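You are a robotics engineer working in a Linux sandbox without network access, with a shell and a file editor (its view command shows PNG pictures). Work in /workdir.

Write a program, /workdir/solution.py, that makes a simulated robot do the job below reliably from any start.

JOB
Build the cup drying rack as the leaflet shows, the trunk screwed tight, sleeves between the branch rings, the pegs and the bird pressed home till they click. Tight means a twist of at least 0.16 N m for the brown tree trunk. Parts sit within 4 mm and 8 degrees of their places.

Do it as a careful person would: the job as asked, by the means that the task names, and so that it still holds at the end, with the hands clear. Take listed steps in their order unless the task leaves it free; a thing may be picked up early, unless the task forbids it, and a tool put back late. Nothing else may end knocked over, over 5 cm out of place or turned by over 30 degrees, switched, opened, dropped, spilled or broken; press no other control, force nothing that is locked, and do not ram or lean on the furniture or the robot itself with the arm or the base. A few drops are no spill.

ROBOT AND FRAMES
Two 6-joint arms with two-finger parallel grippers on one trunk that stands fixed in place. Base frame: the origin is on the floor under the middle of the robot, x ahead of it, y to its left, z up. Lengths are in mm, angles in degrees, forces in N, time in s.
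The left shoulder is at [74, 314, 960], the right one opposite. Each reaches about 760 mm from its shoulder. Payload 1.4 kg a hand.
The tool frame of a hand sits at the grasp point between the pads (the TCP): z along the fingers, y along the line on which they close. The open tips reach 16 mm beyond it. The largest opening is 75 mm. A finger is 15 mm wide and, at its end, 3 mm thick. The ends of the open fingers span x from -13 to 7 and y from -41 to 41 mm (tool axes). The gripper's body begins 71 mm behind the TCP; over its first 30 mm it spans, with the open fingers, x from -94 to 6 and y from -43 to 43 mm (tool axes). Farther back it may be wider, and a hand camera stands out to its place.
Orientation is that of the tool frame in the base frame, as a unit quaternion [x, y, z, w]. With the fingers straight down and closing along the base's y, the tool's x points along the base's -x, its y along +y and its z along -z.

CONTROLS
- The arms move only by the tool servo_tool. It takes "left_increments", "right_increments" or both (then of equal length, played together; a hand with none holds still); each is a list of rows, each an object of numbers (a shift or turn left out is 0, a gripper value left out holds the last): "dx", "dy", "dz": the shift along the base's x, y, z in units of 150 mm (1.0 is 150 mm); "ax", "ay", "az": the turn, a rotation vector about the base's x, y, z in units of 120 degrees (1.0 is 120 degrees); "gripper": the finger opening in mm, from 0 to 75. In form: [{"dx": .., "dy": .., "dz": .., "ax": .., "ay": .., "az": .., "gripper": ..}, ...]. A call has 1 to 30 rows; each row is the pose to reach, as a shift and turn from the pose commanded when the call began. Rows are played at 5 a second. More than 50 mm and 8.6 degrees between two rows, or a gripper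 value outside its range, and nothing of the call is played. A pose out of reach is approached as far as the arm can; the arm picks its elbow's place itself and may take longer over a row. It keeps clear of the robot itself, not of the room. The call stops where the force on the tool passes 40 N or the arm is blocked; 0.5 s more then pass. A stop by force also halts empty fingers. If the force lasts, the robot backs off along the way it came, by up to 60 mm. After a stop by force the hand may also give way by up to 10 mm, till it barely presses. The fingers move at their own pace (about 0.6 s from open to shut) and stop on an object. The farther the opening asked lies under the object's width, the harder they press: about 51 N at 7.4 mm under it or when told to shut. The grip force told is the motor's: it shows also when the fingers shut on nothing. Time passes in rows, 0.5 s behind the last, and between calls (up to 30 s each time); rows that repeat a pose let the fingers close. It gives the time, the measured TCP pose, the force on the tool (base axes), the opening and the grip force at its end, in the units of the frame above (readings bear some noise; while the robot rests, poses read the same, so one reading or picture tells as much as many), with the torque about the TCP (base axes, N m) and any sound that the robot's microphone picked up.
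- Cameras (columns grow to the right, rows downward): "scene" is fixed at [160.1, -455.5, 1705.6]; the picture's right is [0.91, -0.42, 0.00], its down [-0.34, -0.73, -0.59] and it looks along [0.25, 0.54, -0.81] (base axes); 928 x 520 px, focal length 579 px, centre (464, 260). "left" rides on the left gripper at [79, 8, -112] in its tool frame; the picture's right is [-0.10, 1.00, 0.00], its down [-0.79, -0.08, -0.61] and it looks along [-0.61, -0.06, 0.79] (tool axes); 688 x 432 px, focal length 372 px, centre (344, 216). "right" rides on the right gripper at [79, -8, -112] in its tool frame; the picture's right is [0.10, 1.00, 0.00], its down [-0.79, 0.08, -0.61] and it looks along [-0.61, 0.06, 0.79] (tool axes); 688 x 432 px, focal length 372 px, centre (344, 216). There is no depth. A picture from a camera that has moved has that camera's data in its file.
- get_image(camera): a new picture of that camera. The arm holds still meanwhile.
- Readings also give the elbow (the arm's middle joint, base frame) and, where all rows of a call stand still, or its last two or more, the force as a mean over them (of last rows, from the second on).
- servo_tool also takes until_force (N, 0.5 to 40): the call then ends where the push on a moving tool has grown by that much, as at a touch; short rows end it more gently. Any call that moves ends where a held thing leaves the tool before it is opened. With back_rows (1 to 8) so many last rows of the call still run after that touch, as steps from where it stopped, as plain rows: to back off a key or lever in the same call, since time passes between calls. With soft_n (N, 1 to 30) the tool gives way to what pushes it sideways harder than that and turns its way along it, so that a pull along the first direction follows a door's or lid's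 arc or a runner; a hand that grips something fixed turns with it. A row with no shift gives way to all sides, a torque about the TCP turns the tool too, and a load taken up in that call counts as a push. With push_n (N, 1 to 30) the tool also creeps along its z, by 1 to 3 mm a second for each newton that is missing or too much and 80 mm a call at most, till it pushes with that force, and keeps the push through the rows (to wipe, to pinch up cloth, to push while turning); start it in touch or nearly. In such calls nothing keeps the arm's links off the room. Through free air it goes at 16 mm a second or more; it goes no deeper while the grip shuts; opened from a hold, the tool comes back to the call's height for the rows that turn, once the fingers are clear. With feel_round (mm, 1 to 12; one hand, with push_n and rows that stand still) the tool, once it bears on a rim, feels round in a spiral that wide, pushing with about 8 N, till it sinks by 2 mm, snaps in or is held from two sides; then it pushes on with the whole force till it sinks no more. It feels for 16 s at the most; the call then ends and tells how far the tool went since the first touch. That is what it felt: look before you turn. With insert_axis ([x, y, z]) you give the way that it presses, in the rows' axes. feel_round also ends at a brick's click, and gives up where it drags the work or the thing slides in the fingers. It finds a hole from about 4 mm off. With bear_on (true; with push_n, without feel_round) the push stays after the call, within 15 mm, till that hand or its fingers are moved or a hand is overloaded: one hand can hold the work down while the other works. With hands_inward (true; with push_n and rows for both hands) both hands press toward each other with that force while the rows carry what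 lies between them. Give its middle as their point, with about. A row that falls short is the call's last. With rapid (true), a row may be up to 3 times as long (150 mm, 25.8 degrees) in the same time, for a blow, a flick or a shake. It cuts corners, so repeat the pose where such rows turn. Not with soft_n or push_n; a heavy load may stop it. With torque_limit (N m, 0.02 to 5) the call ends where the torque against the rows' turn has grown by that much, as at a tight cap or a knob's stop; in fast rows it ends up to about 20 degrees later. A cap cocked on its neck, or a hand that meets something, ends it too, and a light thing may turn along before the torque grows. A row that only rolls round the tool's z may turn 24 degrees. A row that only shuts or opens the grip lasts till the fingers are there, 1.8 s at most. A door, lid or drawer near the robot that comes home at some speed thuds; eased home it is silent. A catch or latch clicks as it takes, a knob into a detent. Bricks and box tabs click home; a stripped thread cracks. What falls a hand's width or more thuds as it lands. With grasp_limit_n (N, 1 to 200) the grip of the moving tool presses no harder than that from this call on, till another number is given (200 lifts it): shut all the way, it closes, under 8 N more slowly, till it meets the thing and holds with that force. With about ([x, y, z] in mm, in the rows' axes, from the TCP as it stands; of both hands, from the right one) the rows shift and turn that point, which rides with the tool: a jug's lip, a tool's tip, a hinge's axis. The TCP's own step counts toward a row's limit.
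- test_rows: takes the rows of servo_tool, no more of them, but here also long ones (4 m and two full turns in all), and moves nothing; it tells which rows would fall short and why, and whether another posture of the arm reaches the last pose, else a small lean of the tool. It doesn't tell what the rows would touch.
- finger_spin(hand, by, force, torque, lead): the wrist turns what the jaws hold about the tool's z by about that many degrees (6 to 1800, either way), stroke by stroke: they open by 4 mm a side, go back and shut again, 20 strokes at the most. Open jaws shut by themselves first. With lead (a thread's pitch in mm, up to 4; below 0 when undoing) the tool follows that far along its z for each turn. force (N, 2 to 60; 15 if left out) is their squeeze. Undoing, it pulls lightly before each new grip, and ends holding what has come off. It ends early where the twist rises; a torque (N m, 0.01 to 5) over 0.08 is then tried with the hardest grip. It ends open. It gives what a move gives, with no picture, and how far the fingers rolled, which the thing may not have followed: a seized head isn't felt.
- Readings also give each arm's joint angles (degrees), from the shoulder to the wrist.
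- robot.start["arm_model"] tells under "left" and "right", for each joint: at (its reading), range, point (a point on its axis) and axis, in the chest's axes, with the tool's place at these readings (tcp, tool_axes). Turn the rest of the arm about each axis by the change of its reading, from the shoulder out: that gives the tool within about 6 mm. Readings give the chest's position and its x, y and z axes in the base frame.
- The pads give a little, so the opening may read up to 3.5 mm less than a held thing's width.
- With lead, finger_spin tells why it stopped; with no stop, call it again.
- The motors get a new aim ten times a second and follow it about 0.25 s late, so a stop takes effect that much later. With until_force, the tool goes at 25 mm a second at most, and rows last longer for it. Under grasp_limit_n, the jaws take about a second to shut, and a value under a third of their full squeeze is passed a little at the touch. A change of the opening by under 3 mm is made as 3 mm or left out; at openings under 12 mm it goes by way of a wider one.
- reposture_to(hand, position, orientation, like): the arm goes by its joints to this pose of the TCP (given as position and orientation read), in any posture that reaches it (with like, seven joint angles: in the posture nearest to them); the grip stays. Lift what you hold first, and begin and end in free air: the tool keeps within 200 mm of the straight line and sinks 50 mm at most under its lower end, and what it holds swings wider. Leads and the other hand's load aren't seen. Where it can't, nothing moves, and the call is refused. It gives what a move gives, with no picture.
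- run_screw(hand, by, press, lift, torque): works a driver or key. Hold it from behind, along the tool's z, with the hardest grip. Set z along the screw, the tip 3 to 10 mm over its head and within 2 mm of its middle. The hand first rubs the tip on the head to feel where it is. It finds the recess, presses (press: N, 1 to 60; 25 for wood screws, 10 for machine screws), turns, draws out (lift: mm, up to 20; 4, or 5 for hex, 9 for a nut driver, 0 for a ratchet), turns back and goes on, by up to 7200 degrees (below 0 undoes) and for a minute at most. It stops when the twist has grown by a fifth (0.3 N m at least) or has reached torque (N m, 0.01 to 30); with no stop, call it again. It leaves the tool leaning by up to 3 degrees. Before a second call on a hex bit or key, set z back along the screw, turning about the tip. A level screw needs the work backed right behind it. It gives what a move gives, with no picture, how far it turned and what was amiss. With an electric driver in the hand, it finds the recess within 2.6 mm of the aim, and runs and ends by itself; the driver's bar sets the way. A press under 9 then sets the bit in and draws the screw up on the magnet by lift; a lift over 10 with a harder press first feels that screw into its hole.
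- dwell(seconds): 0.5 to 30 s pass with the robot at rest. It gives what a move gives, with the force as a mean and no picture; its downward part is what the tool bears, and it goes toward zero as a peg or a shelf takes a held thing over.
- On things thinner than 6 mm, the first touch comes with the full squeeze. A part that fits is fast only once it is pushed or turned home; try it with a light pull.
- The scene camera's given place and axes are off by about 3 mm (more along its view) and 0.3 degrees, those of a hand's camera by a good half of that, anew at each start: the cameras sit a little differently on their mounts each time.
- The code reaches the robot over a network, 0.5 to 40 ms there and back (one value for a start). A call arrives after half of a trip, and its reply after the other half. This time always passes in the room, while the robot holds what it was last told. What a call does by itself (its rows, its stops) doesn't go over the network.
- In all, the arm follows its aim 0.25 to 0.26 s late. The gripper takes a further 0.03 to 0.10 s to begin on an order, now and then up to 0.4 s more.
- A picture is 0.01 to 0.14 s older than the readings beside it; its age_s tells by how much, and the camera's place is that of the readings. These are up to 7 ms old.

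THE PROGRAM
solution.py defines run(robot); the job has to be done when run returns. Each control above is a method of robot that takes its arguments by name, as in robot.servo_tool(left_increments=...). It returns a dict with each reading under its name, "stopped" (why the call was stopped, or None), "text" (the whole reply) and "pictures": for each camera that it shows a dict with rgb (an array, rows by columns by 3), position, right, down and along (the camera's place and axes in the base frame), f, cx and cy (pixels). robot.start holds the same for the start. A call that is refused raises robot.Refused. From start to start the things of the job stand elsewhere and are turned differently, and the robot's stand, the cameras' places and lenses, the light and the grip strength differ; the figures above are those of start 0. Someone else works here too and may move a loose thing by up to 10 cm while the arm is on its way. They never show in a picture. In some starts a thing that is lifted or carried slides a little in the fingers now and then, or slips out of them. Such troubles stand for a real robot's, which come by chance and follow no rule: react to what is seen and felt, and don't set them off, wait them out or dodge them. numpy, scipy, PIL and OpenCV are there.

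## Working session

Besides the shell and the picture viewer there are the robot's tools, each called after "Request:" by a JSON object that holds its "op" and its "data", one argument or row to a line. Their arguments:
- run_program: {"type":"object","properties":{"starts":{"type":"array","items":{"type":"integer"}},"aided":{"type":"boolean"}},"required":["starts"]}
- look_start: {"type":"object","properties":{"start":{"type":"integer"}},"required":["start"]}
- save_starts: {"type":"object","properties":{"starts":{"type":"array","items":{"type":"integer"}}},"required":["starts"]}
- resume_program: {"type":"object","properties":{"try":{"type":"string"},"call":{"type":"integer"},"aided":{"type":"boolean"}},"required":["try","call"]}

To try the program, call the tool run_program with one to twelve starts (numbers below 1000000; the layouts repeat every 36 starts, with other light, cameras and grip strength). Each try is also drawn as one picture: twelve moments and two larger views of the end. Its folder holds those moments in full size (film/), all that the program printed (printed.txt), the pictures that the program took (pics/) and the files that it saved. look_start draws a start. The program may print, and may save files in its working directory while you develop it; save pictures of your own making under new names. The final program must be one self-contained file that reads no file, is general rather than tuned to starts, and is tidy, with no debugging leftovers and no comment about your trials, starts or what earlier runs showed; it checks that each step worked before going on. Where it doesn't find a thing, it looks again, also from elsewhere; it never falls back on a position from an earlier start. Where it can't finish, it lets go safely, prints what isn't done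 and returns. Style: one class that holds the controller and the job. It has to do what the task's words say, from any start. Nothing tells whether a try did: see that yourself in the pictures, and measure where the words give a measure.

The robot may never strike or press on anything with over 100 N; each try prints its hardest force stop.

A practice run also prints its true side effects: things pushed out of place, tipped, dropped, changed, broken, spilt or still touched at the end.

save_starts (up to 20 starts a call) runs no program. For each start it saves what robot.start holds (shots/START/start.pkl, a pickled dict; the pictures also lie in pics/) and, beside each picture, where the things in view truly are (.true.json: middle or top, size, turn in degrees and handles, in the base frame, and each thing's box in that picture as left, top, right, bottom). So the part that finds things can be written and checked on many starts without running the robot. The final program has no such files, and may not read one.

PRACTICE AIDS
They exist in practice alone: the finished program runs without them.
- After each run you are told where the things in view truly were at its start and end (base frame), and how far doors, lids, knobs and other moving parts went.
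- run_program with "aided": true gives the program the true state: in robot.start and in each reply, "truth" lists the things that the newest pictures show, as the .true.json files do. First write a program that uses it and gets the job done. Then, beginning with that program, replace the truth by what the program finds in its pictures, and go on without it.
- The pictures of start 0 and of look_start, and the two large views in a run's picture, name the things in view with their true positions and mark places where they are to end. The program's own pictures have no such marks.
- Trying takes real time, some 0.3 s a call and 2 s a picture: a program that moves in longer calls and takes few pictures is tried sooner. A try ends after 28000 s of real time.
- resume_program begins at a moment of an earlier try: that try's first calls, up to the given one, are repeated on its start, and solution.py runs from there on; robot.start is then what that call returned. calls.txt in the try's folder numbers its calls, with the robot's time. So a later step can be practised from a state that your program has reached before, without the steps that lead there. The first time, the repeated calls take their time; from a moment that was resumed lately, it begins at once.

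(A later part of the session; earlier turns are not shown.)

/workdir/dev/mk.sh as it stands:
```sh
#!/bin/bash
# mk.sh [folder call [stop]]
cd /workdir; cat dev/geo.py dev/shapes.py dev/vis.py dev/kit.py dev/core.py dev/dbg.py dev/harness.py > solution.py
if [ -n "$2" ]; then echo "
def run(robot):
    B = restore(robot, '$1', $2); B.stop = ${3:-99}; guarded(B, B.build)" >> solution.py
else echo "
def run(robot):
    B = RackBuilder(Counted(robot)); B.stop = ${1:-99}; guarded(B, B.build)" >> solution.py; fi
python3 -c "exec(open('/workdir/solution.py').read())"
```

```bash
cd /workdir && for d in runs/056_start*; do echo "== ${d##*/}"; grep -E "base off|haul|TROUBLE|NEWS" $d/log.txt | sed 's/  */ /g; s/^ *[0-9]* //' | cut -c1-52 | tr '\n' ';'; echo; done; dev/mk.sh
```

```text
== 056_start1009
base off [-98.61 13.88 0. ] 140.55555916190832;haul right 26 of 26 tilt 5;hauled, off by [ 0.2 -5.9 3.6 -0.1 -0.1 -3.1];base off [-9.75 4.04 0. ] 2.874809364520104;
== 056_start1010
base off [-76.32 -22.93 0. ] -142.60088333039823;haul right 22 of 22 tilt 15;hauled, off by [ 2.2 0.3 0. -0.7 -0.2 2.4];base off [-51.81 -3.4 0. ] -2.952077264608249;haul right 5 of 5 tilt 5;hauled, off by [ 7.1 -5.6 2.6 0.2 -1.9 0.8];base off [-9.16 0.75 0. ] -3.4297092125557356;
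== 056_start1011
base off [-68.09 3.07 0. ] -159.15416478802598;haul left 24 of 24 tilt 15;hauled, off by [ 1.9 -0.2 3.5 -0.5 0.8 3.4];base off [-31.69 -6.92 0. ] -2.326253221567754;haul left 4 of 4 tilt 15;hauled, off by [ 6.6 -5.4 -0.1 -2.2 0.4 0.7];base off [-8.24 -5.22 0. ] -3.1233947758490785;
== 056_start1019
base off [-6.84 -5.55 0. ] 129.85725143795344;haul left 19 of 19 tilt 25;hauled, off by [-6.4 -5.6 2.2 -0.8 0.6 -2.6];base off [-4.41 3.17 0. ] 3.102240981852731;
== 056_start1020
base off [-78.38 8.09 0. ] 22.387683064818816;haul left 8 of 8 tilt 25;hauled, off by [ -2.1 -27.9 8. -6.6 0.8 1.2];base off [-54.08 2.38 0. ] 21.959575565690443;haul left 6 of 6 tilt 25;hauled, off by [ 3.2 -8.5 3.5 -2.7 0.2 -3.5];base off [-35.96 2.13 0. ] 4.503722569883877;haul left 5 of 5 tilt 25;hauled, off by [ 6.3 -3.4 3.4 -1.6 0. -1.9];base off [-8.72 -3.83 0. ] 0.975819743573652;
== 056_start1021
base off [-56.74 -4.71 0. ] -120.01349361162299;haul left 20 of 20 tilt 25;base off [-91.65 40.92 0. ] -119.22603731195817;haul left 22 of 22 tilt 35;hauled, off by [-5.3 -0.4 5.3 1.1 1.7 2.5];base off [-12.1 1.38 0. ] -2.221306469676051;haul left 2 of 2 tilt 25;hauled, off by [ 3. -6.1 1.3 -1.5 0.5 0.4];base off [-8.27 -0.43 0. ] -2.474777489374702;
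== 056_start1024
base off [-43.5 -1.16 0. ] -175.71608655696502;haul right 26 of 26 tilt 5;hauled, off by [-1.2 3.3 -0.5 0.3 -0. 3.7];base off [-8.95 -4.52 0. ] -3.841280262008013;
== 056_start1025
base off [-57.59 5.97 0. ] -34.94157110193481;haul left 10 of 10 tilt 35;hauled, off by [11.3 -6.6 4.1 -1. -1. 2.5];base off [-23.35 -11.65 0. ] -4.693002196848738;haul left 4 of 4 tilt 25;hauled, off by [ 17.2 -10.8 0.8 -2.9 -0.1 2.5];base off [-22.33 -6.97 0. ] -2.653481421594506;haul left 3 of 3 tilt 25;hauled, off by [ 9.8 -9.1 2.7 -2.4 0.1 0.5];base off [-13.83 -6.62 0. ] -3.3970207992438475;haul left 4 of 4 tilt 25;hauled, off by [ 8.1 -8.9 2.9 -2.1 0.3 2.4];base off [-12.96 -4.3 0. ] -2.5791164654300474;haul left 2 of 2 tilt 25;hauled, off by [ 3.7 -4.9 2.2 -1.5 0.4 0.2];
== 056_start1027
base off [-80.73 35.04 0. ] 55.718944136206744;haul left 11 of 11 tilt 25;hauled, off by [ 4.1 -6.9 3.3 -1. -2. -2.2];base off [-60.93 3.58 0. ] 1.7797574847806743;haul left 6 of 6 tilt 25;base off [-125.18 8.12 0. ] -0.13559352294129212;haul left 10 of 10 tilt 35;hauled, off by [ 5.7 -5.2 2.6 -1.5 -0.4 0.7];base off [-3.9 -4.12 0. ] -0.9080263030185733;
== 056_start1029
base off [-54.03 29.78 0. ] 39.824647957463526;haul left 10 of 10 tilt 25;hauled, off by [-1.8 -7.6 2.4 -1.6 -0.1 -2.6];base off [-27.3 4.86 0. ] 4.648835394309572;haul left 4 of 4 tilt 25;hauled, off by [ 9.2 -11.8 1. -3.5 -0.5 -2.8];base off [-13.99 1.95 0. ] 0.7535187960263556;haul left 2 of 2 tilt 15;hauled, off by [ 3.9 -6. 2.9 -1.8 0.5 0.3];base off [-6.77 0.49 0. ] 0.2239104164092396;
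== 056_start1030
base off [-63.12 -0.83 0. ] -113.18993735073914;haul left 19 of 19 tilt 15;hauled, off by [ 3.5 -3. 2.8 -0.9 0.7 2.5];base off [-32.58 -1.48 0. ] -5.529054515977208;haul left 5 of 5 tilt 15;hauled, off by [ 9. -15.2 2.5 -3.7 0.1 2.6];base off [-16.82 0.02 0. ] -2.7169308862903563;haul left 3 of 3 tilt 15;hauled, off by [ 5. -5.9 1.9 -1.5 0.7 0.3];base off [-7.48 -2.62 0. ] -3.008805074555056;
== 056_start1036
base off [-9.3 11.28 0. ] 131.16420694917946;haul left 21 of 21 tilt 5;hauled, off by [-6.8 -4. 1. -0.8 1.4 -3.3];base off [-40.33 5.32 0. ] 4.003415853093543;haul left 5 of 5 tilt 5;hauled, off by [ 5.6 -3.4 2.4 -0.4 -0.5 -2.5];base off [-3.84 -3.82 0. ] 3.0443579361633795;
```

Request:
{"op": "run_program", "data": {
  "starts": [1019,1047,1046,1020,1021,1025,1027,1029,1030,1045,1024,1033],
  "aided": true
}}

```text
start 1019: the program ran to its end; ended at 1452 s after 904 calls; force stops 0; side effects: none; picture: runs/057_start1019/film.png
truly, at the start (base frame, mm): green rack base middle [490.0, 31.0, 763.0], turned -83.0 degrees; white plate hoop middle [456.0, 360.0, 784.0], turned -90.0 degrees; white plate hoop middle [456.0, 320.0, 784.0], turned -90.0 degrees; white plate hoop middle [456.0, 280.0, 784.0], turned -90.0 degrees; white plate hoop middle [456.0, 240.0, 784.0], turned -90.0 degrees; blue spoon holder middle [432.0, -187.0, 775.0], turned 88.0 degrees; large green branch ring middle [626.0, -207.0, 762.0], turned 88.0 degrees; brown trunk sleeve middle [492.0, -305.0, 759.0], turned 165.0 degrees; medium orange branch ring middle [525.0, -199.0, 762.0], turned 88.0 degrees; brown trunk sleeve middle [475.0, -348.0, 759.0], turned 88.0 degrees; small pink branch ring middle [548.0, -305.0, 762.0],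 turned -99.0 degrees; short yellow peg middle [576.0, 375.0, 780.0], turned 90.0 degrees; short yellow peg middle [576.0, 325.0, 780.0], turned 90.0 degrees; short yellow peg middle [576.0, 275.0, 780.0], turned 90.0 degrees; short yellow peg middle [576.0, 225.0, 780.0], turned 90.0 degrees; tall teal peg middle [626.0, 375.0, 803.0], turned 90.0 degrees
truly, at the end (base frame, mm): green rack base middle [484.0, 21.0, 763.0], turned 43.0 degrees; white plate hoop middle [401.0, -54.0, 788.0], turned -137.0 degrees; white plate hoop middle [441.0, -18.0, 788.0], turned -138.0 degrees; white plate hoop middle [461.0, 0.0, 788.0], turned -138.0 degrees; white plate hoop middle [421.0, -36.0, 788.0], turned -137.0 degrees; blue spoon holder middle [525.0, -4.0, 779.0], turned 97.0 degrees; large green branch ring middle [470.0, 58.0, 858.0], turned 133.0 degrees; brown trunk sleeve middle [470.0, 57.0, 903.0], turned -150.0 degrees; medium orange branch ring middle [470.0, 57.0, 892.0], turned 133.0 degrees; brown trunk sleeve middle [470.0, 57.0, 869.0], turned 142.0 degrees; small pink branch ring middle [470.0, 57.0, 926.0], turned -47.0 degrees; short yellow peg middle [522.0, 83.0, 784.0], turned 16.0 degrees; short yellow peg middle [549.0, 54.0, 784.0], turned 58.0 degrees; short yellow peg middle [576.0, 25.0, 784.0], turned 52.0 degrees; short yellow peg middle [494.0, 113.0, 784.0], turned 73.0 degrees; tall teal peg middle [580.0, 82.0, 807.0], turned 52.0 degrees
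The rack is built.
seated 20 calls 904 real 1858

start 1047: the program ran to its end; ended at 1461 s after 893 calls; force stops 0; side effects: none; picture: runs/057_start1047/film.png
truly, at the start (base frame, mm): green rack base middle [520.0, 72.0, 763.0], turned -149.0 degrees; white plate hoop middle [456.0, 410.0, 784.0], turned -90.0 degrees; white plate hoop middle [456.0, 370.0, 784.0], turned -90.0 degrees; white plate hoop middle [456.0, 330.0, 784.0], turned -90.0 degrees; white plate hoop middle [456.0, 290.0, 784.0], turned -90.0 degrees; blue spoon holder middle [407.0, -132.0, 775.0], turned 89.0 degrees; large green branch ring middle [602.0, -152.0, 762.0], turned 89.0 degrees; brown trunk sleeve middle [452.0, -239.0, 759.0], turned 89.0 degrees; medium orange branch ring middle [500.0, -145.0, 762.0], turned 89.0 degrees; brown trunk sleeve middle [460.0, -312.0, 759.0], turned -88.0 degrees; small pink branch ring middle [521.0, -265.0, 762.0], turned 89.0 degrees; short yellow peg middle [576.0, 425.0, 780.0], turned 90.0 degrees; short yellow peg middle [576.0, 375.0, 780.0], turned 90.0 degrees; short yellow peg middle [576.0, 325.0, 780.0], turned 90.0 degrees; short yellow peg middle [576.0, 275.0, 780.0], turned 90.0 degrees; tall teal peg middle [626.0, 425.0, 803.0], turned 90.0 degrees
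truly, at the end (base frame, mm): green rack base middle [450.0, 83.0, 763.0], turned 54.0 degrees; white plate hoop middle [385.0, -8.0, 788.0], turned -125.0 degrees; white plate hoop middle [401.0, 14.0, 788.0], turned -125.0 degrees; white plate hoop middle [417.0, 36.0, 788.0], turned -126.0 degrees; white plate hoop middle [432.0, 58.0, 788.0], turned -126.0 degrees; blue spoon holder middle [498.0, 66.0, 779.0], turned 104.0 degrees; large green branch ring middle [430.0, 116.0, 858.0], turned 145.0 degrees; brown trunk sleeve middle [430.0, 116.0, 869.0], turned 125.0 degrees; medium orange branch ring middle [430.0, 115.0, 892.0], turned 145.0 degrees; brown trunk sleeve middle [430.0, 116.0, 903.0], turned -124.0 degrees; small pink branch ring middle [430.0, 115.0, 926.0], turned 145.0 degrees; short yellow peg middle [540.0, 105.0, 784.0], turned 57.0 degrees; short yellow peg middle [507.0, 129.0, 784.0], turned 66.0 degrees; short yellow peg middle [475.0, 152.0, 784.0], turned 44.0 degrees; tall teal peg middle [499.0, 186.0, 807.0], turned 61.0 degrees; tall teal peg middle [564.0, 140.0, 807.0], turned 65.0 degrees
The rack is built.
seated 20 calls 893 real 1840

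start 1046: the program ran to its end; ended at 1952 s after 1250 calls; force stops 0; side effects: none; picture: runs/057_start1046/film.png
truly, at the start (base frame, mm): green rack base middle [440.0, -49.0, 763.0], turned -179.0 degrees; white plate hoop middle [406.0, 260.0, 784.0], turned -90.0 degrees; white plate hoop middle [406.0, 220.0, 784.0], turned -90.0 degrees; white plate hoop middle [406.0, 180.0, 784.0], turned -90.0 degrees; white plate hoop middle [406.0, 140.0, 784.0], turned -90.0 degrees; blue spoon holder middle [342.0, -283.0, 775.0], turned 89.0 degrees; large green branch ring middle [537.0, -301.0, 762.0], turned 89.0 degrees; brown trunk sleeve middle [374.0, -381.0, 759.0], turned -86.0 degrees; medium orange branch ring middle [435.0, -295.0, 762.0], turned 89.0 degrees; brown trunk sleeve middle [386.0, -444.0, 759.0], turned 89.0 degrees; small pink branch ring middle [462.0, -404.0, 762.0], turned -176.0 degrees; short yellow peg middle [526.0, 275.0, 780.0], turned 90.0 degrees; short yellow peg middle [526.0, 225.0, 780.0], turned 90.0 degrees; short yellow peg middle [526.0, 175.0, 780.0], turned 90.0 degrees; short yellow peg middle [526.0, 125.0, 780.0], turned 90.0 degrees; tall teal peg middle [576.0, 275.0, 803.0], turned 90.0 degrees
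truly, at the end (base frame, mm): green rack base middle [372.0, -78.0, 763.0], turned 40.0 degrees; white plate hoop middle [349.0, -98.0, 788.0], turned -140.0 degrees; white plate hoop middle [328.0, -116.0, 788.0], turned -140.0 degrees; white plate hoop middle [286.0, -150.0, 788.0], turned -140.0 degrees; white plate hoop middle [307.0, -133.0, 788.0], turned -141.0 degrees; blue spoon holder middle [412.0, -106.0, 779.0], turned 118.0 degrees; large green branch ring middle [360.0, -42.0, 858.0], turned 130.0 degrees; medium orange branch ring middle [360.0, -42.0, 892.0], turned 130.0 degrees; small pink branch ring middle [360.0, -42.0, 926.0], turned -140.0 degrees; short yellow peg middle [464.0, -80.0, 784.0], turned 54.0 degrees; short yellow peg middle [388.0, 13.0, 785.0], turned 66.0 degrees; short yellow peg middle [413.0, -18.0, 784.0], turned 46.0 degrees; short yellow peg middle [498.0, 67.0, 752.0], turned 48.0 degrees; tall teal peg middle [420.0, 40.0, 807.0], turned 60.0 degrees; tall teal peg middle [445.0, 9.0, 807.0], turned 59.0 degrees; tall teal peg middle [471.0, -22.0, 807.0], turned 64.0 degrees
The rack is built.
seated 20 calls 1250 real 2338

start 1020: the program ran to its end; ended at 1513 s after 908 calls; force stops 0; side effects: none; picture: runs/057_start1020/film.png
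truly, at the start (base frame, mm): green rack base middle [524.0, 59.0, 763.0], turned 28.0 degrees; white plate hoop middle [444.0, 412.0, 784.0], turned -93.0 degrees; white plate hoop middle [442.0, 372.0, 784.0], turned -93.0 degrees; white plate hoop middle [440.0, 332.0, 784.0], turned -93.0 degrees; white plate hoop middle [438.0, 293.0, 784.0], turned -93.0 degrees; blue spoon holder middle [422.0, -156.0, 775.0], turned 93.0 degrees; large green branch ring middle [618.0, -160.0, 762.0], turned 93.0 degrees; brown trunk sleeve middle [475.0, -258.0, 759.0], turned 93.0 degrees; medium orange branch ring middle [516.0, -161.0, 762.0], turned 93.0 degrees; brown trunk sleeve middle [478.0, -313.0, 759.0], turned 93.0 degrees; small pink branch ring middle [546.0, -279.0, 762.0], turned 93.0 degrees; short yellow peg middle [564.0, 421.0, 780.0], turned 87.0 degrees; short yellow peg middle [562.0, 371.0, 780.0], turned 87.0 degrees; short yellow peg middle [559.0, 321.0, 780.0], turned 87.0 degrees; short yellow peg middle [557.0, 272.0, 780.0], turned 87.0 degrees; tall teal peg middle [614.0, 419.0, 803.0], turned 87.0 degrees
truly, at the end (base frame, mm): green rack base middle [454.0, 74.0, 763.0], turned 47.0 degrees; white plate hoop middle [378.0, -9.0, 788.0], turned -132.0 degrees; white plate hoop middle [396.0, 12.0, 788.0], turned -133.0 degrees; white plate hoop middle [414.0, 32.0, 788.0], turned -133.0 degrees; white plate hoop middle [433.0, 52.0, 788.0], turned -133.0 degrees; blue spoon holder middle [498.0, 52.0, 779.0], turned 107.0 degrees; large green branch ring middle [437.0, 108.0, 858.0], turned 137.0 degrees; brown trunk sleeve middle [437.0, 109.0, 869.0], turned 137.0 degrees; medium orange branch ring middle [437.0, 108.0, 892.0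], turned 137.0 degrees; brown trunk sleeve middle [437.0, 108.0, 903.0], turned 141.0 degrees; small pink branch ring middle [437.0, 108.0, 926.0], turned 139.0 degrees; short yellow peg middle [487.0, 139.0, 784.0], turned 17.0 degrees; short yellow peg middle [546.0, 85.0, 784.0], turned 49.0 degrees; short yellow peg middle [516.0, 112.0, 784.0], turned 57.0 degrees; short yellow peg middle [457.0, 166.0, 784.0], turned 72.0 degrees; tall teal peg middle [486.0, 197.0, 807.0], turned 52.0 degrees
The rack is built.
seated 20 calls 908 real 1848

start 1021: the program ran to its end; ended at 1358 s after 809 calls; force stops 0; side effects: none; picture: runs/057_start1021/film.png
truly, at the start (base frame, mm): green rack base middle [518.0, 23.0, 763.0], turned 167.0 degrees; white plate hoop middle [463.0, 353.0, 784.0], turned -90.0 degrees; white plate hoop middle [463.0, 313.0, 784.0], turned -90.0 degrees; white plate hoop middle [463.0, 273.0, 784.0], turned -90.0 degrees; white plate hoop middle [462.0, 233.0, 784.0], turned -90.0 degrees; blue spoon holder middle [395.0, -190.0, 775.0], turned 90.0 degrees; large green branch ring middle [590.0, -206.0, 762.0], turned 90.0 degrees; brown trunk sleeve middle [430.0, -290.0, 759.0], turned -65.0 degrees; medium orange branch ring middle [488.0, -201.0, 762.0], turned 90.0 degrees; brown trunk sleeve middle [441.0, -350.0, 759.0], turned 90.0 degrees; small pink branch ring middle [511.0, -321.0, 762.0], turned 90.0 degrees; short yellow peg middle [583.0, 368.0, 780.0], turned 90.0 degrees; short yellow peg middle [583.0, 318.0, 780.0], turned 90.0 degrees; short yellow peg middle [582.0, 268.0, 780.0], turned 90.0 degrees; short yellow peg middle [582.0, 218.0, 780.0], turned 90.0 degrees; tall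 teal peg middle [633.0, 368.0, 803.0], turned 90.0 degrees
truly, at the end (base frame, mm): green rack base middle [468.0, 25.0, 763.0], turned 47.0 degrees; white plate hoop middle [390.0, -57.0, 788.0], turned -134.0 degrees; white plate hoop middle [428.0, -18.0, 788.0], turned -133.0 degrees; white plate hoop middle [446.0, 2.0, 788.0], turned -134.0 degrees; white plate hoop middle [409.0, -37.0, 788.0], turned -134.0 degrees; blue spoon holder middle [512.0, 0.0, 779.0], turned 101.0 degrees; large green branch ring middle [451.0, 59.0, 858.0], turned 136.0 degrees; brown trunk sleeve middle [451.0, 59.0, 869.0], turned -24.0 degrees; medium orange branch ring middle [451.0, 59.0, 892.0], turned 136.0 degrees; brown trunk sleeve middle [452.0, 59.0, 903.0], turned 137.0 degrees; short yellow peg middle [559.0, 34.0, 784.0], turned 48.0 degrees; short yellow peg middle [530.0, 62.0, 784.0], turned 55.0 degrees; brown tree trunk middle [451.0, 59.0, 852.0], turned 132.0 degrees; red bird middle [454.0, 62.0, 946.0], turned 48.0 degrees; black tray middle [500.0, -266.0, 754.0], turned -90.0 degrees; purple tray middle [528.0, 296.0, 753.0], turned -90.0 degrees
The rack is built.
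seated 20 calls 809 real 1573

start 1025: the program ran to its end; ended at 1366 s after 823 calls; force stops 0; side effects: none; picture: runs/057_start1025/film.png
truly, at the start (base frame, mm): green rack base middle [532.0, 14.0, 763.0], turned 82.0 degrees; white plate hoop middle [463.0, 390.0, 784.0], turned -99.0 degrees; white plate hoop middle [457.0, 350.0, 784.0], turned -99.0 degrees; white plate hoop middle [450.0, 311.0, 784.0], turned -99.0 degrees; white plate hoop middle [444.0, 271.0, 784.0], turned -99.0 degrees; blue spoon holder middle [411.0, -207.0, 775.0], turned 91.0 degrees; large green branch ring middle [615.0, -197.0, 762.0], turned -8.0 degrees; brown trunk sleeve middle [461.0, -311.0, 759.0], turned 91.0 degrees; medium orange branch ring middle [504.0, -215.0, 762.0], turned 91.0 degrees; brown trunk sleeve middle [462.0, -366.0, 759.0], turned 91.0 degrees; small pink branch ring middle [531.0, -334.0, 762.0], turned 91.0 degrees; short yellow peg middle [584.0, 386.0, 780.0], turned 81.0 degrees; short yellow peg middle [576.0, 336.0, 780.0], turned 81.0 degrees; short yellow peg middle [568.0, 287.0, 780.0], turned 81.0 degrees; short yellow peg middle [560.0, 238.0, 780.0], turned 81.0 degrees; tall teal peg middle [633.0, 378.0, 803.0], turned 81.0 degrees
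truly, at the end (base frame, mm): green rack base middle [482.0, 23.0, 763.0], turned 49.0 degrees; white plate hoop middle [408.0, -61.0, 788.0], turned -131.0 degrees; white plate hoop middle [426.0, -41.0, 788.0], turned -131.0 degrees; white plate hoop middle [444.0, -21.0, 788.0], turned -131.0 degrees; white plate hoop middle [462.0, 0.0, 788.0], turned -131.0 degrees; blue spoon holder middle [527.0, 1.0, 779.0], turned 110.0 degrees; large green branch ring middle [465.0, 58.0, 858.0], turned 49.0 degrees; brown trunk sleeve middle [465.0, 57.0, 869.0], turned 137.0 degrees; medium orange branch ring middle [465.0, 57.0, 892.0], turned 139.0 degrees; brown trunk sleeve middle [465.0, 57.0, 903.0], turned -159.0 degrees; small pink branch ring middle [464.0, 57.0, 926.0], turned 140.0 degrees; short yellow peg middle [574.0, 36.0, 784.0], turned 50.0 degrees; short yellow peg middle [543.0, 62.0, 784.0], turned 65.0 degrees; tall teal peg middle [601.0, 68.0, 807.0], turned 48.0 degrees; tall teal peg middle [571.0, 94.0, 807.0], turned 56.0 degrees; tall teal peg middle [511.0, 147.0, 807.0], turned 64.0 degrees
The rack is built.
seated 20 calls 823 real 1652

start 1027: the program ran to its end; ended at 1354 s after 807 calls; force stops 0; side effects: none; picture: runs/057_start1027/film.png
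truly, at the start (base frame, mm): green rack base middle [520.0, 53.0, 763.0], turned -2.0 degrees; white plate hoop middle [463.0, 434.0, 784.0], turned -97.0 degrees; white plate hoop middle [458.0, 395.0, 784.0], turned -97.0 degrees; white plate hoop middle [453.0, 355.0, 784.0], turned -97.0 degrees; white plate hoop middle [449.0, 315.0, 784.0], turned -97.0 degrees; blue spoon holder middle [425.0, -135.0, 775.0], turned 88.0 degrees; large green branch ring middle [619.0, -158.0, 762.0], turned 88.0 degrees; brown trunk sleeve middle [468.0, -242.0, 759.0], turned 88.0 degrees; medium orange branch ring middle [517.0, -149.0, 762.0], turned 88.0 degrees; brown trunk sleeve middle [466.0, -297.0, 759.0], turned 88.0 degrees; small pink branch ring middle [537.0, -270.0, 762.0], turned 88.0 degrees; short yellow peg middle [584.0, 435.0, 780.0], turned 83.0 degrees; short yellow peg middle [578.0, 385.0, 780.0], turned 83.0 degrees; short yellow peg middle [572.0, 336.0, 780.0], turned 83.0 degrees; short yellow peg middle [566.0, 286.0, 780.0], turned 83.0 degrees; tall teal peg middle [633.0, 429.0, 803.0], turned 83.0 degrees
truly, at the end (base frame, mm): green rack base middle [445.0, 93.0, 763.0], turned 49.0 degrees; white plate hoop middle [370.0, 8.0, 788.0], turned -131.0 degrees; white plate hoop middle [389.0, 29.0, 788.0], turned -131.0 degrees; white plate hoop middle [406.0, 49.0, 788.0], turned -132.0 degrees; white plate hoop middle [424.0, 69.0, 788.0], turned -131.0 degrees; blue spoon holder middle [489.0, 71.0, 779.0], turned 95.0 degrees; large green branch ring middle [427.0, 127.0, 858.0], turned 139.0 degrees; brown trunk sleeve middle [428.0, 127.0, 869.0], turned 130.0 degrees; medium orange branch ring middle [427.0, 127.0, 892.0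], turned 140.0 degrees; brown trunk sleeve middle [427.0, 127.0, 903.0], turned 146.0 degrees; small pink branch ring middle [427.0, 127.0, 926.0], turned 137.0 degrees; short yellow peg middle [446.0, 185.0, 784.0], turned 66.0 degrees; short yellow peg middle [506.0, 132.0, 784.0], turned 58.0 degrees; short yellow peg middle [476.0, 158.0, 785.0], turned 25.0 degrees; short yellow peg middle [536.0, 106.0, 784.0], turned 54.0 degrees; tall teal peg middle [474.0, 216.0, 807.0], turned 47.0 degrees
The rack is built.
seated 20 calls 807 real 1631

start 1029: the program ran to its end; ended at 1441 s after 868 calls; force stops 0; side effects: none; picture: runs/057_start1029/film.png
truly, at the start (base frame, mm): green rack base middle [520.0, 38.0, 763.0], turned 11.0 degrees; white plate hoop middle [456.0, 410.0, 784.0], turned -90.0 degrees; white plate hoop middle [456.0, 370.0, 784.0], turned -90.0 degrees; white plate hoop middle [456.0, 330.0, 784.0], turned -90.0 degrees; white plate hoop middle [456.0, 290.0, 784.0], turned -90.0 degrees; blue spoon holder middle [399.0, -154.0, 775.0], turned 94.0 degrees; large green branch ring middle [608.0, -143.0, 762.0], turned -111.0 degrees; brown trunk sleeve middle [452.0, -256.0, 759.0], turned 94.0 degrees; medium orange branch ring middle [492.0, -159.0, 762.0], turned 94.0 degrees; brown trunk sleeve middle [456.0, -311.0, 759.0], turned 94.0 degrees; small pink branch ring middle [524.0, -277.0, 762.0], turned 94.0 degrees; short yellow peg middle [576.0, 425.0, 780.0], turned 90.0 degrees; short yellow peg middle [576.0, 375.0, 780.0], turned 90.0 degrees; short yellow peg middle [576.0, 325.0, 780.0], turned 90.0 degrees; short yellow peg middle [576.0, 275.0, 780.0], turned 90.0 degrees; tall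 teal peg middle [626.0, 425.0, 803.0], turned 90.0 degrees
truly, at the end (base frame, mm): green rack base middle [481.0, 66.0, 763.0], turned 53.0 degrees; white plate hoop middle [413.0, -23.0, 788.0], turned -127.0 degrees; white plate hoop middle [429.0, -1.0, 788.0], turned -127.0 degrees; white plate hoop middle [446.0, 20.0, 788.0], turned -127.0 degrees; white plate hoop middle [462.0, 41.0, 788.0], turned -128.0 degrees; blue spoon holder middle [527.0, 47.0, 779.0], turned 104.0 degrees; large green branch ring middle [462.0, 99.0, 858.0], turned -37.0 degrees; brown trunk sleeve middle [461.0, 99.0, 869.0], turned 137.0 degrees; medium orange branch ring middle [461.0, 98.0, 892.0], turned 142.0 degrees; brown trunk sleeve middle [461.0, 99.0, 903.0], turned -155.0 degrees; small pink branch ring middle [461.0, 99.0, 926.0], turned 141.0 degrees; short yellow peg middle [571.0, 85.0, 784.0], turned 52.0 degrees; short yellow peg middle [539.0, 109.0, 784.0], turned 54.0 degrees; short yellow peg middle [508.0, 134.0, 784.0], turned 30.0 degrees; short yellow peg middle [476.0, 158.0, 784.0], turned 73.0 degrees; tall teal peg middle [533.0, 167.0, 807.0], turned 58.0 degrees
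The rack is built.
seated 20 calls 868 real 1708

start 1030: the program ran to its end; ended at 1587 s after 933 calls; force stops 0; side effects: none; picture: runs/057_start1030/film.png
truly, at the start (base frame, mm): green rack base middle [515.0, 90.0, 763.0], turned 167.0 degrees; white plate hoop middle [456.0, 410.0, 784.0], turned -90.0 degrees; white plate hoop middle [456.0, 370.0, 784.0], turned -90.0 degrees; white plate hoop middle [456.0, 330.0, 784.0], turned -90.0 degrees; white plate hoop middle [456.0, 290.0, 784.0], turned -90.0 degrees; blue spoon holder middle [401.0, -111.0, 775.0], turned 92.0 degrees; large green branch ring middle [596.0, -120.0, 762.0], turned 92.0 degrees; brown trunk sleeve middle [451.0, -214.0, 759.0], turned 92.0 degrees; medium orange branch ring middle [494.0, -118.0, 762.0], turned 92.0 degrees; brown trunk sleeve middle [463.0, -283.0, 759.0], turned 158.0 degrees; small pink branch ring middle [522.0, -237.0, 762.0], turned 92.0 degrees; short yellow peg middle [576.0, 425.0, 780.0], turned 90.0 degrees; short yellow peg middle [576.0, 375.0, 780.0], turned 90.0 degrees; short yellow peg middle [576.0, 325.0, 780.0], turned 90.0 degrees; short yellow peg middle [576.0, 275.0, 780.0], turned 90.0 degrees; tall teal peg middle [626.0, 425.0, 803.0], turned 90.0 degrees
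truly, at the end (base frame, mm): green rack base middle [452.0, 100.0, 763.0], turned 54.0 degrees; white plate hoop middle [387.0, 9.0, 788.0], turned -125.0 degrees; white plate hoop middle [403.0, 32.0, 788.0], turned -125.0 degrees; white plate hoop middle [418.0, 54.0, 788.0], turned -126.0 degrees; white plate hoop middle [434.0, 75.0, 788.0], turned -126.0 degrees; blue spoon holder middle [499.0, 84.0, 779.0], turned 99.0 degrees; large green branch ring middle [431.0, 133.0, 858.0], turned 144.0 degrees; brown trunk sleeve middle [432.0, 133.0, 869.0], turned 126.0 degrees; medium orange branch ring middle [431.0, 133.0, 892.0], turned 144.0 degrees; brown trunk sleeve middle [432.0, 133.0, 903.0], turned 119.0 degrees; small pink branch ring middle [432.0, 133.0, 926.0], turned 146.0 degrees; short yellow peg middle [444.0, 192.0, 784.0], turned 69.0 degrees; short yellow peg middle [477.0, 169.0, 784.0], turned 30.0 degrees; short yellow peg middle [542.0, 122.0, 784.0], turned 60.0 degrees; short yellow peg middle [509.0, 146.0, 784.0], turned 77.0 degrees; tall teal peg middle [469.0, 226.0, 807.0], turned 62.0 degrees
The rack is built.
seated 20 calls 933 real 1864

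start 1045: the program ran to its end; ended at 1460 s after 920 calls; force stops 0; side effects: none; picture: runs/057_start1045/film.png
truly, at the start (base frame, mm): green rack base middle [507.0, -27.0, 763.0], turned -96.0 degrees; white plate hoop middle [406.0, 327.0, 784.0], turned -94.0 degrees; white plate hoop middle [404.0, 287.0, 784.0], turned -94.0 degrees; white plate hoop middle [401.0, 247.0, 784.0], turned -94.0 degrees; white plate hoop middle [398.0, 207.0, 784.0], turned -94.0 degrees; blue spoon holder middle [352.0, -236.0, 775.0], turned 88.0 degrees; large green branch ring middle [546.0, -259.0, 762.0], turned 88.0 degrees; brown trunk sleeve middle [395.0, -343.0, 759.0], turned 88.0 degrees; medium orange branch ring middle [444.0, -250.0, 762.0], turned 88.0 degrees; brown trunk sleeve middle [392.0, -398.0, 759.0], turned 88.0 degrees; small pink branch ring middle [463.0, -371.0, 762.0], turned 88.0 degrees; short yellow peg middle [527.0, 333.0, 780.0], turned 86.0 degrees; short yellow peg middle [524.0, 283.0, 780.0], turned 86.0 degrees; short yellow peg middle [520.0, 233.0, 780.0], turned 86.0 degrees; short yellow peg middle [516.0, 183.0, 780.0], turned 86.0 degrees; tall teal peg middle [577.0, 329.0, 803.0], turned 86.0 degrees
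truly, at the end (base frame, mm): green rack base middle [414.0, -13.0, 763.0], turned 36.0 degrees; white plate hoop middle [345.0, -63.0, 788.0], turned -144.0 degrees; white plate hoop middle [388.0, -31.0, 788.0], turned -144.0 degrees; white plate hoop middle [367.0, -46.0, 788.0], turned -144.0 degrees; white plate hoop middle [323.0, -78.0, 788.0], turned -144.0 degrees; blue spoon holder middle [453.0, -45.0, 779.0], turned 109.0 degrees; large green branch ring middle [405.0, 25.0, 858.0], turned 126.0 degrees; brown trunk sleeve middle [405.0, 25.0, 869.0], turned 140.0 degrees; medium orange branch ring middle [405.0, 24.0, 892.0], turned 126.0 degrees; brown trunk sleeve middle [405.0, 24.0, 903.0], turned 143.0 degrees; small pink branch ring middle [405.0, 24.0, 926.0], turned 126.0 degrees; short yellow peg middle [459.0, 44.0, 785.0], turned 17.0 degrees; short yellow peg middle [506.0, -21.0, 784.0], turned 48.0 degrees; short yellow peg middle [482.0, 12.0, 784.0], turned 60.0 degrees; short yellow peg middle [436.0, 77.0, 785.0], turned 69.0 degrees; tall teal peg middle [493.0, 69.0, 807.0], turned 37.0 degrees
The rack is built.
seated 20 calls 920 real 1842

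start 1024: the program ran to its end; ended at 1386 s after 828 calls; force stops 0; side effects: none; picture: runs/057_start1024/film.png
truly, at the start (base frame, mm): green rack base middle [416.0, -79.0, 763.0], turned -146.0 degrees; white plate hoop middle [351.0, 257.0, 784.0], turned -90.0 degrees; white plate hoop middle [350.0, 217.0, 784.0], turned -90.0 degrees; white plate hoop middle [350.0, 177.0, 784.0], turned -90.0 degrees; white plate hoop middle [350.0, 137.0, 784.0], turned -90.0 degrees; blue spoon holder middle [319.0, -300.0, 775.0], turned 90.0 degrees; large green branch ring middle [528.0, -326.0, 762.0], turned 171.0 degrees; brown trunk sleeve middle [366.0, -405.0, 759.0], turned 90.0 degrees; medium orange branch ring middle [412.0, -310.0, 762.0], turned 90.0 degrees; brown trunk sleeve middle [366.0, -460.0, 759.0], turned 90.0 degrees; small pink branch ring middle [436.0, -430.0, 762.0], turned 90.0 degrees; short yellow peg middle [471.0, 272.0, 780.0], turned 90.0 degrees; short yellow peg middle [470.0, 222.0, 780.0], turned 90.0 degrees; short yellow peg middle [470.0, 172.0, 780.0], turned 90.0 degrees; short yellow peg middle [470.0, 122.0, 780.0], turned 90.0 degrees; tall teal peg middle [521.0, 272.0, 803.0], turned 90.0 degrees
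truly, at the end (base frame, mm): green rack base middle [371.0, -77.0, 763.0], turned 36.0 degrees; white plate hoop middle [346.0, -95.0, 788.0], turned -144.0 degrees; white plate hoop middle [324.0, -112.0, 788.0], turned -144.0 degrees; white plate hoop middle [302.0, -128.0, 788.0], turned -144.0 degrees; white plate hoop middle [280.0, -143.0, 788.0], turned -143.0 degrees; blue spoon holder middle [410.0, -108.0, 779.0], turned 119.0 degrees; large green branch ring middle [361.0, -40.0, 858.0], turned -143.0 degrees; brown trunk sleeve middle [361.0, -40.0, 869.0], turned 148.0 degrees; medium orange branch ring middle [360.0, -40.0, 892.0], turned 126.0 degrees; brown trunk sleeve middle [361.0, -40.0, 903.0], turned -156.0 degrees; small pink branch ring middle [360.0, -40.0, 926.0], turned 126.0 degrees; short yellow peg middle [463.0, -84.0, 784.0], turned 49.0 degrees; short yellow peg middle [439.0, -52.0, 784.0], turned 57.0 degrees; short yellow peg middle [415.0, -19.0, 784.0], turned 35.0 degrees; short yellow peg middle [391.0, 13.0, 784.0], turned 65.0 degrees; tall teal peg middle [473.0, -27.0, 807.0], turned 56.0 degrees
The rack is built.
seated 20 calls 828 real 1613

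start 1033: the program ran to its end; ended at 1355 s after 821 calls; force stops 0; side effects: none; picture: runs/057_start1033/film.png
truly, at the start (base frame, mm): green rack base middle [443.0, -37.0, 763.0], turned -175.0 degrees; white plate hoop middle [384.0, 302.0, 784.0], turned -88.0 degrees; white plate hoop middle [385.0, 262.0, 784.0], turned -88.0 degrees; white plate hoop middle [386.0, 222.0, 784.0], turned -88.0 degrees; white plate hoop middle [388.0, 182.0, 784.0], turned -88.0 degrees; blue spoon holder middle [349.0, -219.0, 775.0], turned 92.0 degrees; large green branch ring middle [544.0, -227.0, 762.0], turned 92.0 degrees; brown trunk sleeve middle [400.0, -322.0, 759.0], turned 92.0 degrees; medium orange branch ring middle [442.0, -226.0, 762.0], turned 92.0 degrees; brown trunk sleeve middle [387.0, -392.0, 759.0], turned 148.0 degrees; small pink branch ring middle [470.0, -345.0, 762.0], turned 92.0 degrees; short yellow peg middle [503.0, 321.0, 780.0], turned 92.0 degrees; short yellow peg middle [505.0, 271.0, 780.0], turned 92.0 degrees; short yellow peg middle [506.0, 221.0, 780.0], turned 92.0 degrees; short yellow peg middle [508.0, 171.0, 780.0], turned 92.0 degrees; tall teal peg middle [553.0, 322.0, 803.0], turned 92.0 degrees
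truly, at the end (base frame, mm): green rack base middle [437.0, -13.0, 763.0], turned 46.0 degrees; white plate hoop middle [415.0, -35.0, 788.0], turned -134.0 degrees; white plate hoop middle [397.0, -55.0, 788.0], turned -134.0 degrees; white plate hoop middle [378.0, -74.0, 788.0], turned -134.0 degrees; white plate hoop middle [360.0, -94.0, 788.0], turned -134.0 degrees; blue spoon holder middle [480.0, -36.0, 779.0], turned 109.0 degrees; large green branch ring middle [421.0, 22.0, 858.0], turned 136.0 degrees; brown trunk sleeve middle [421.0, 22.0, 869.0], turned 138.0 degrees; medium orange branch ring middle [421.0, 22.0, 892.0], turned 136.0 degrees; brown trunk sleeve middle [421.0, 22.0, 903.0], turned -81.0 degrees; small pink branch ring middle [421.0, 22.0, 926.0], turned 137.0 degrees; short yellow peg middle [442.0, 79.0, 784.0], turned 56.0 degrees; short yellow peg middle [500.0, 24.0, 784.0], turned 63.0 degrees; short yellow peg middle [529.0, -4.0, 784.0], turned 67.0 degrees; short yellow peg middle [471.0, 51.0, 784.0], turned 51.0 degrees; tall teal peg middle [471.0, 109.0, 807.0], turned 69.0 degrees
The rack is built.
seated 20 calls 821 real 1685
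```

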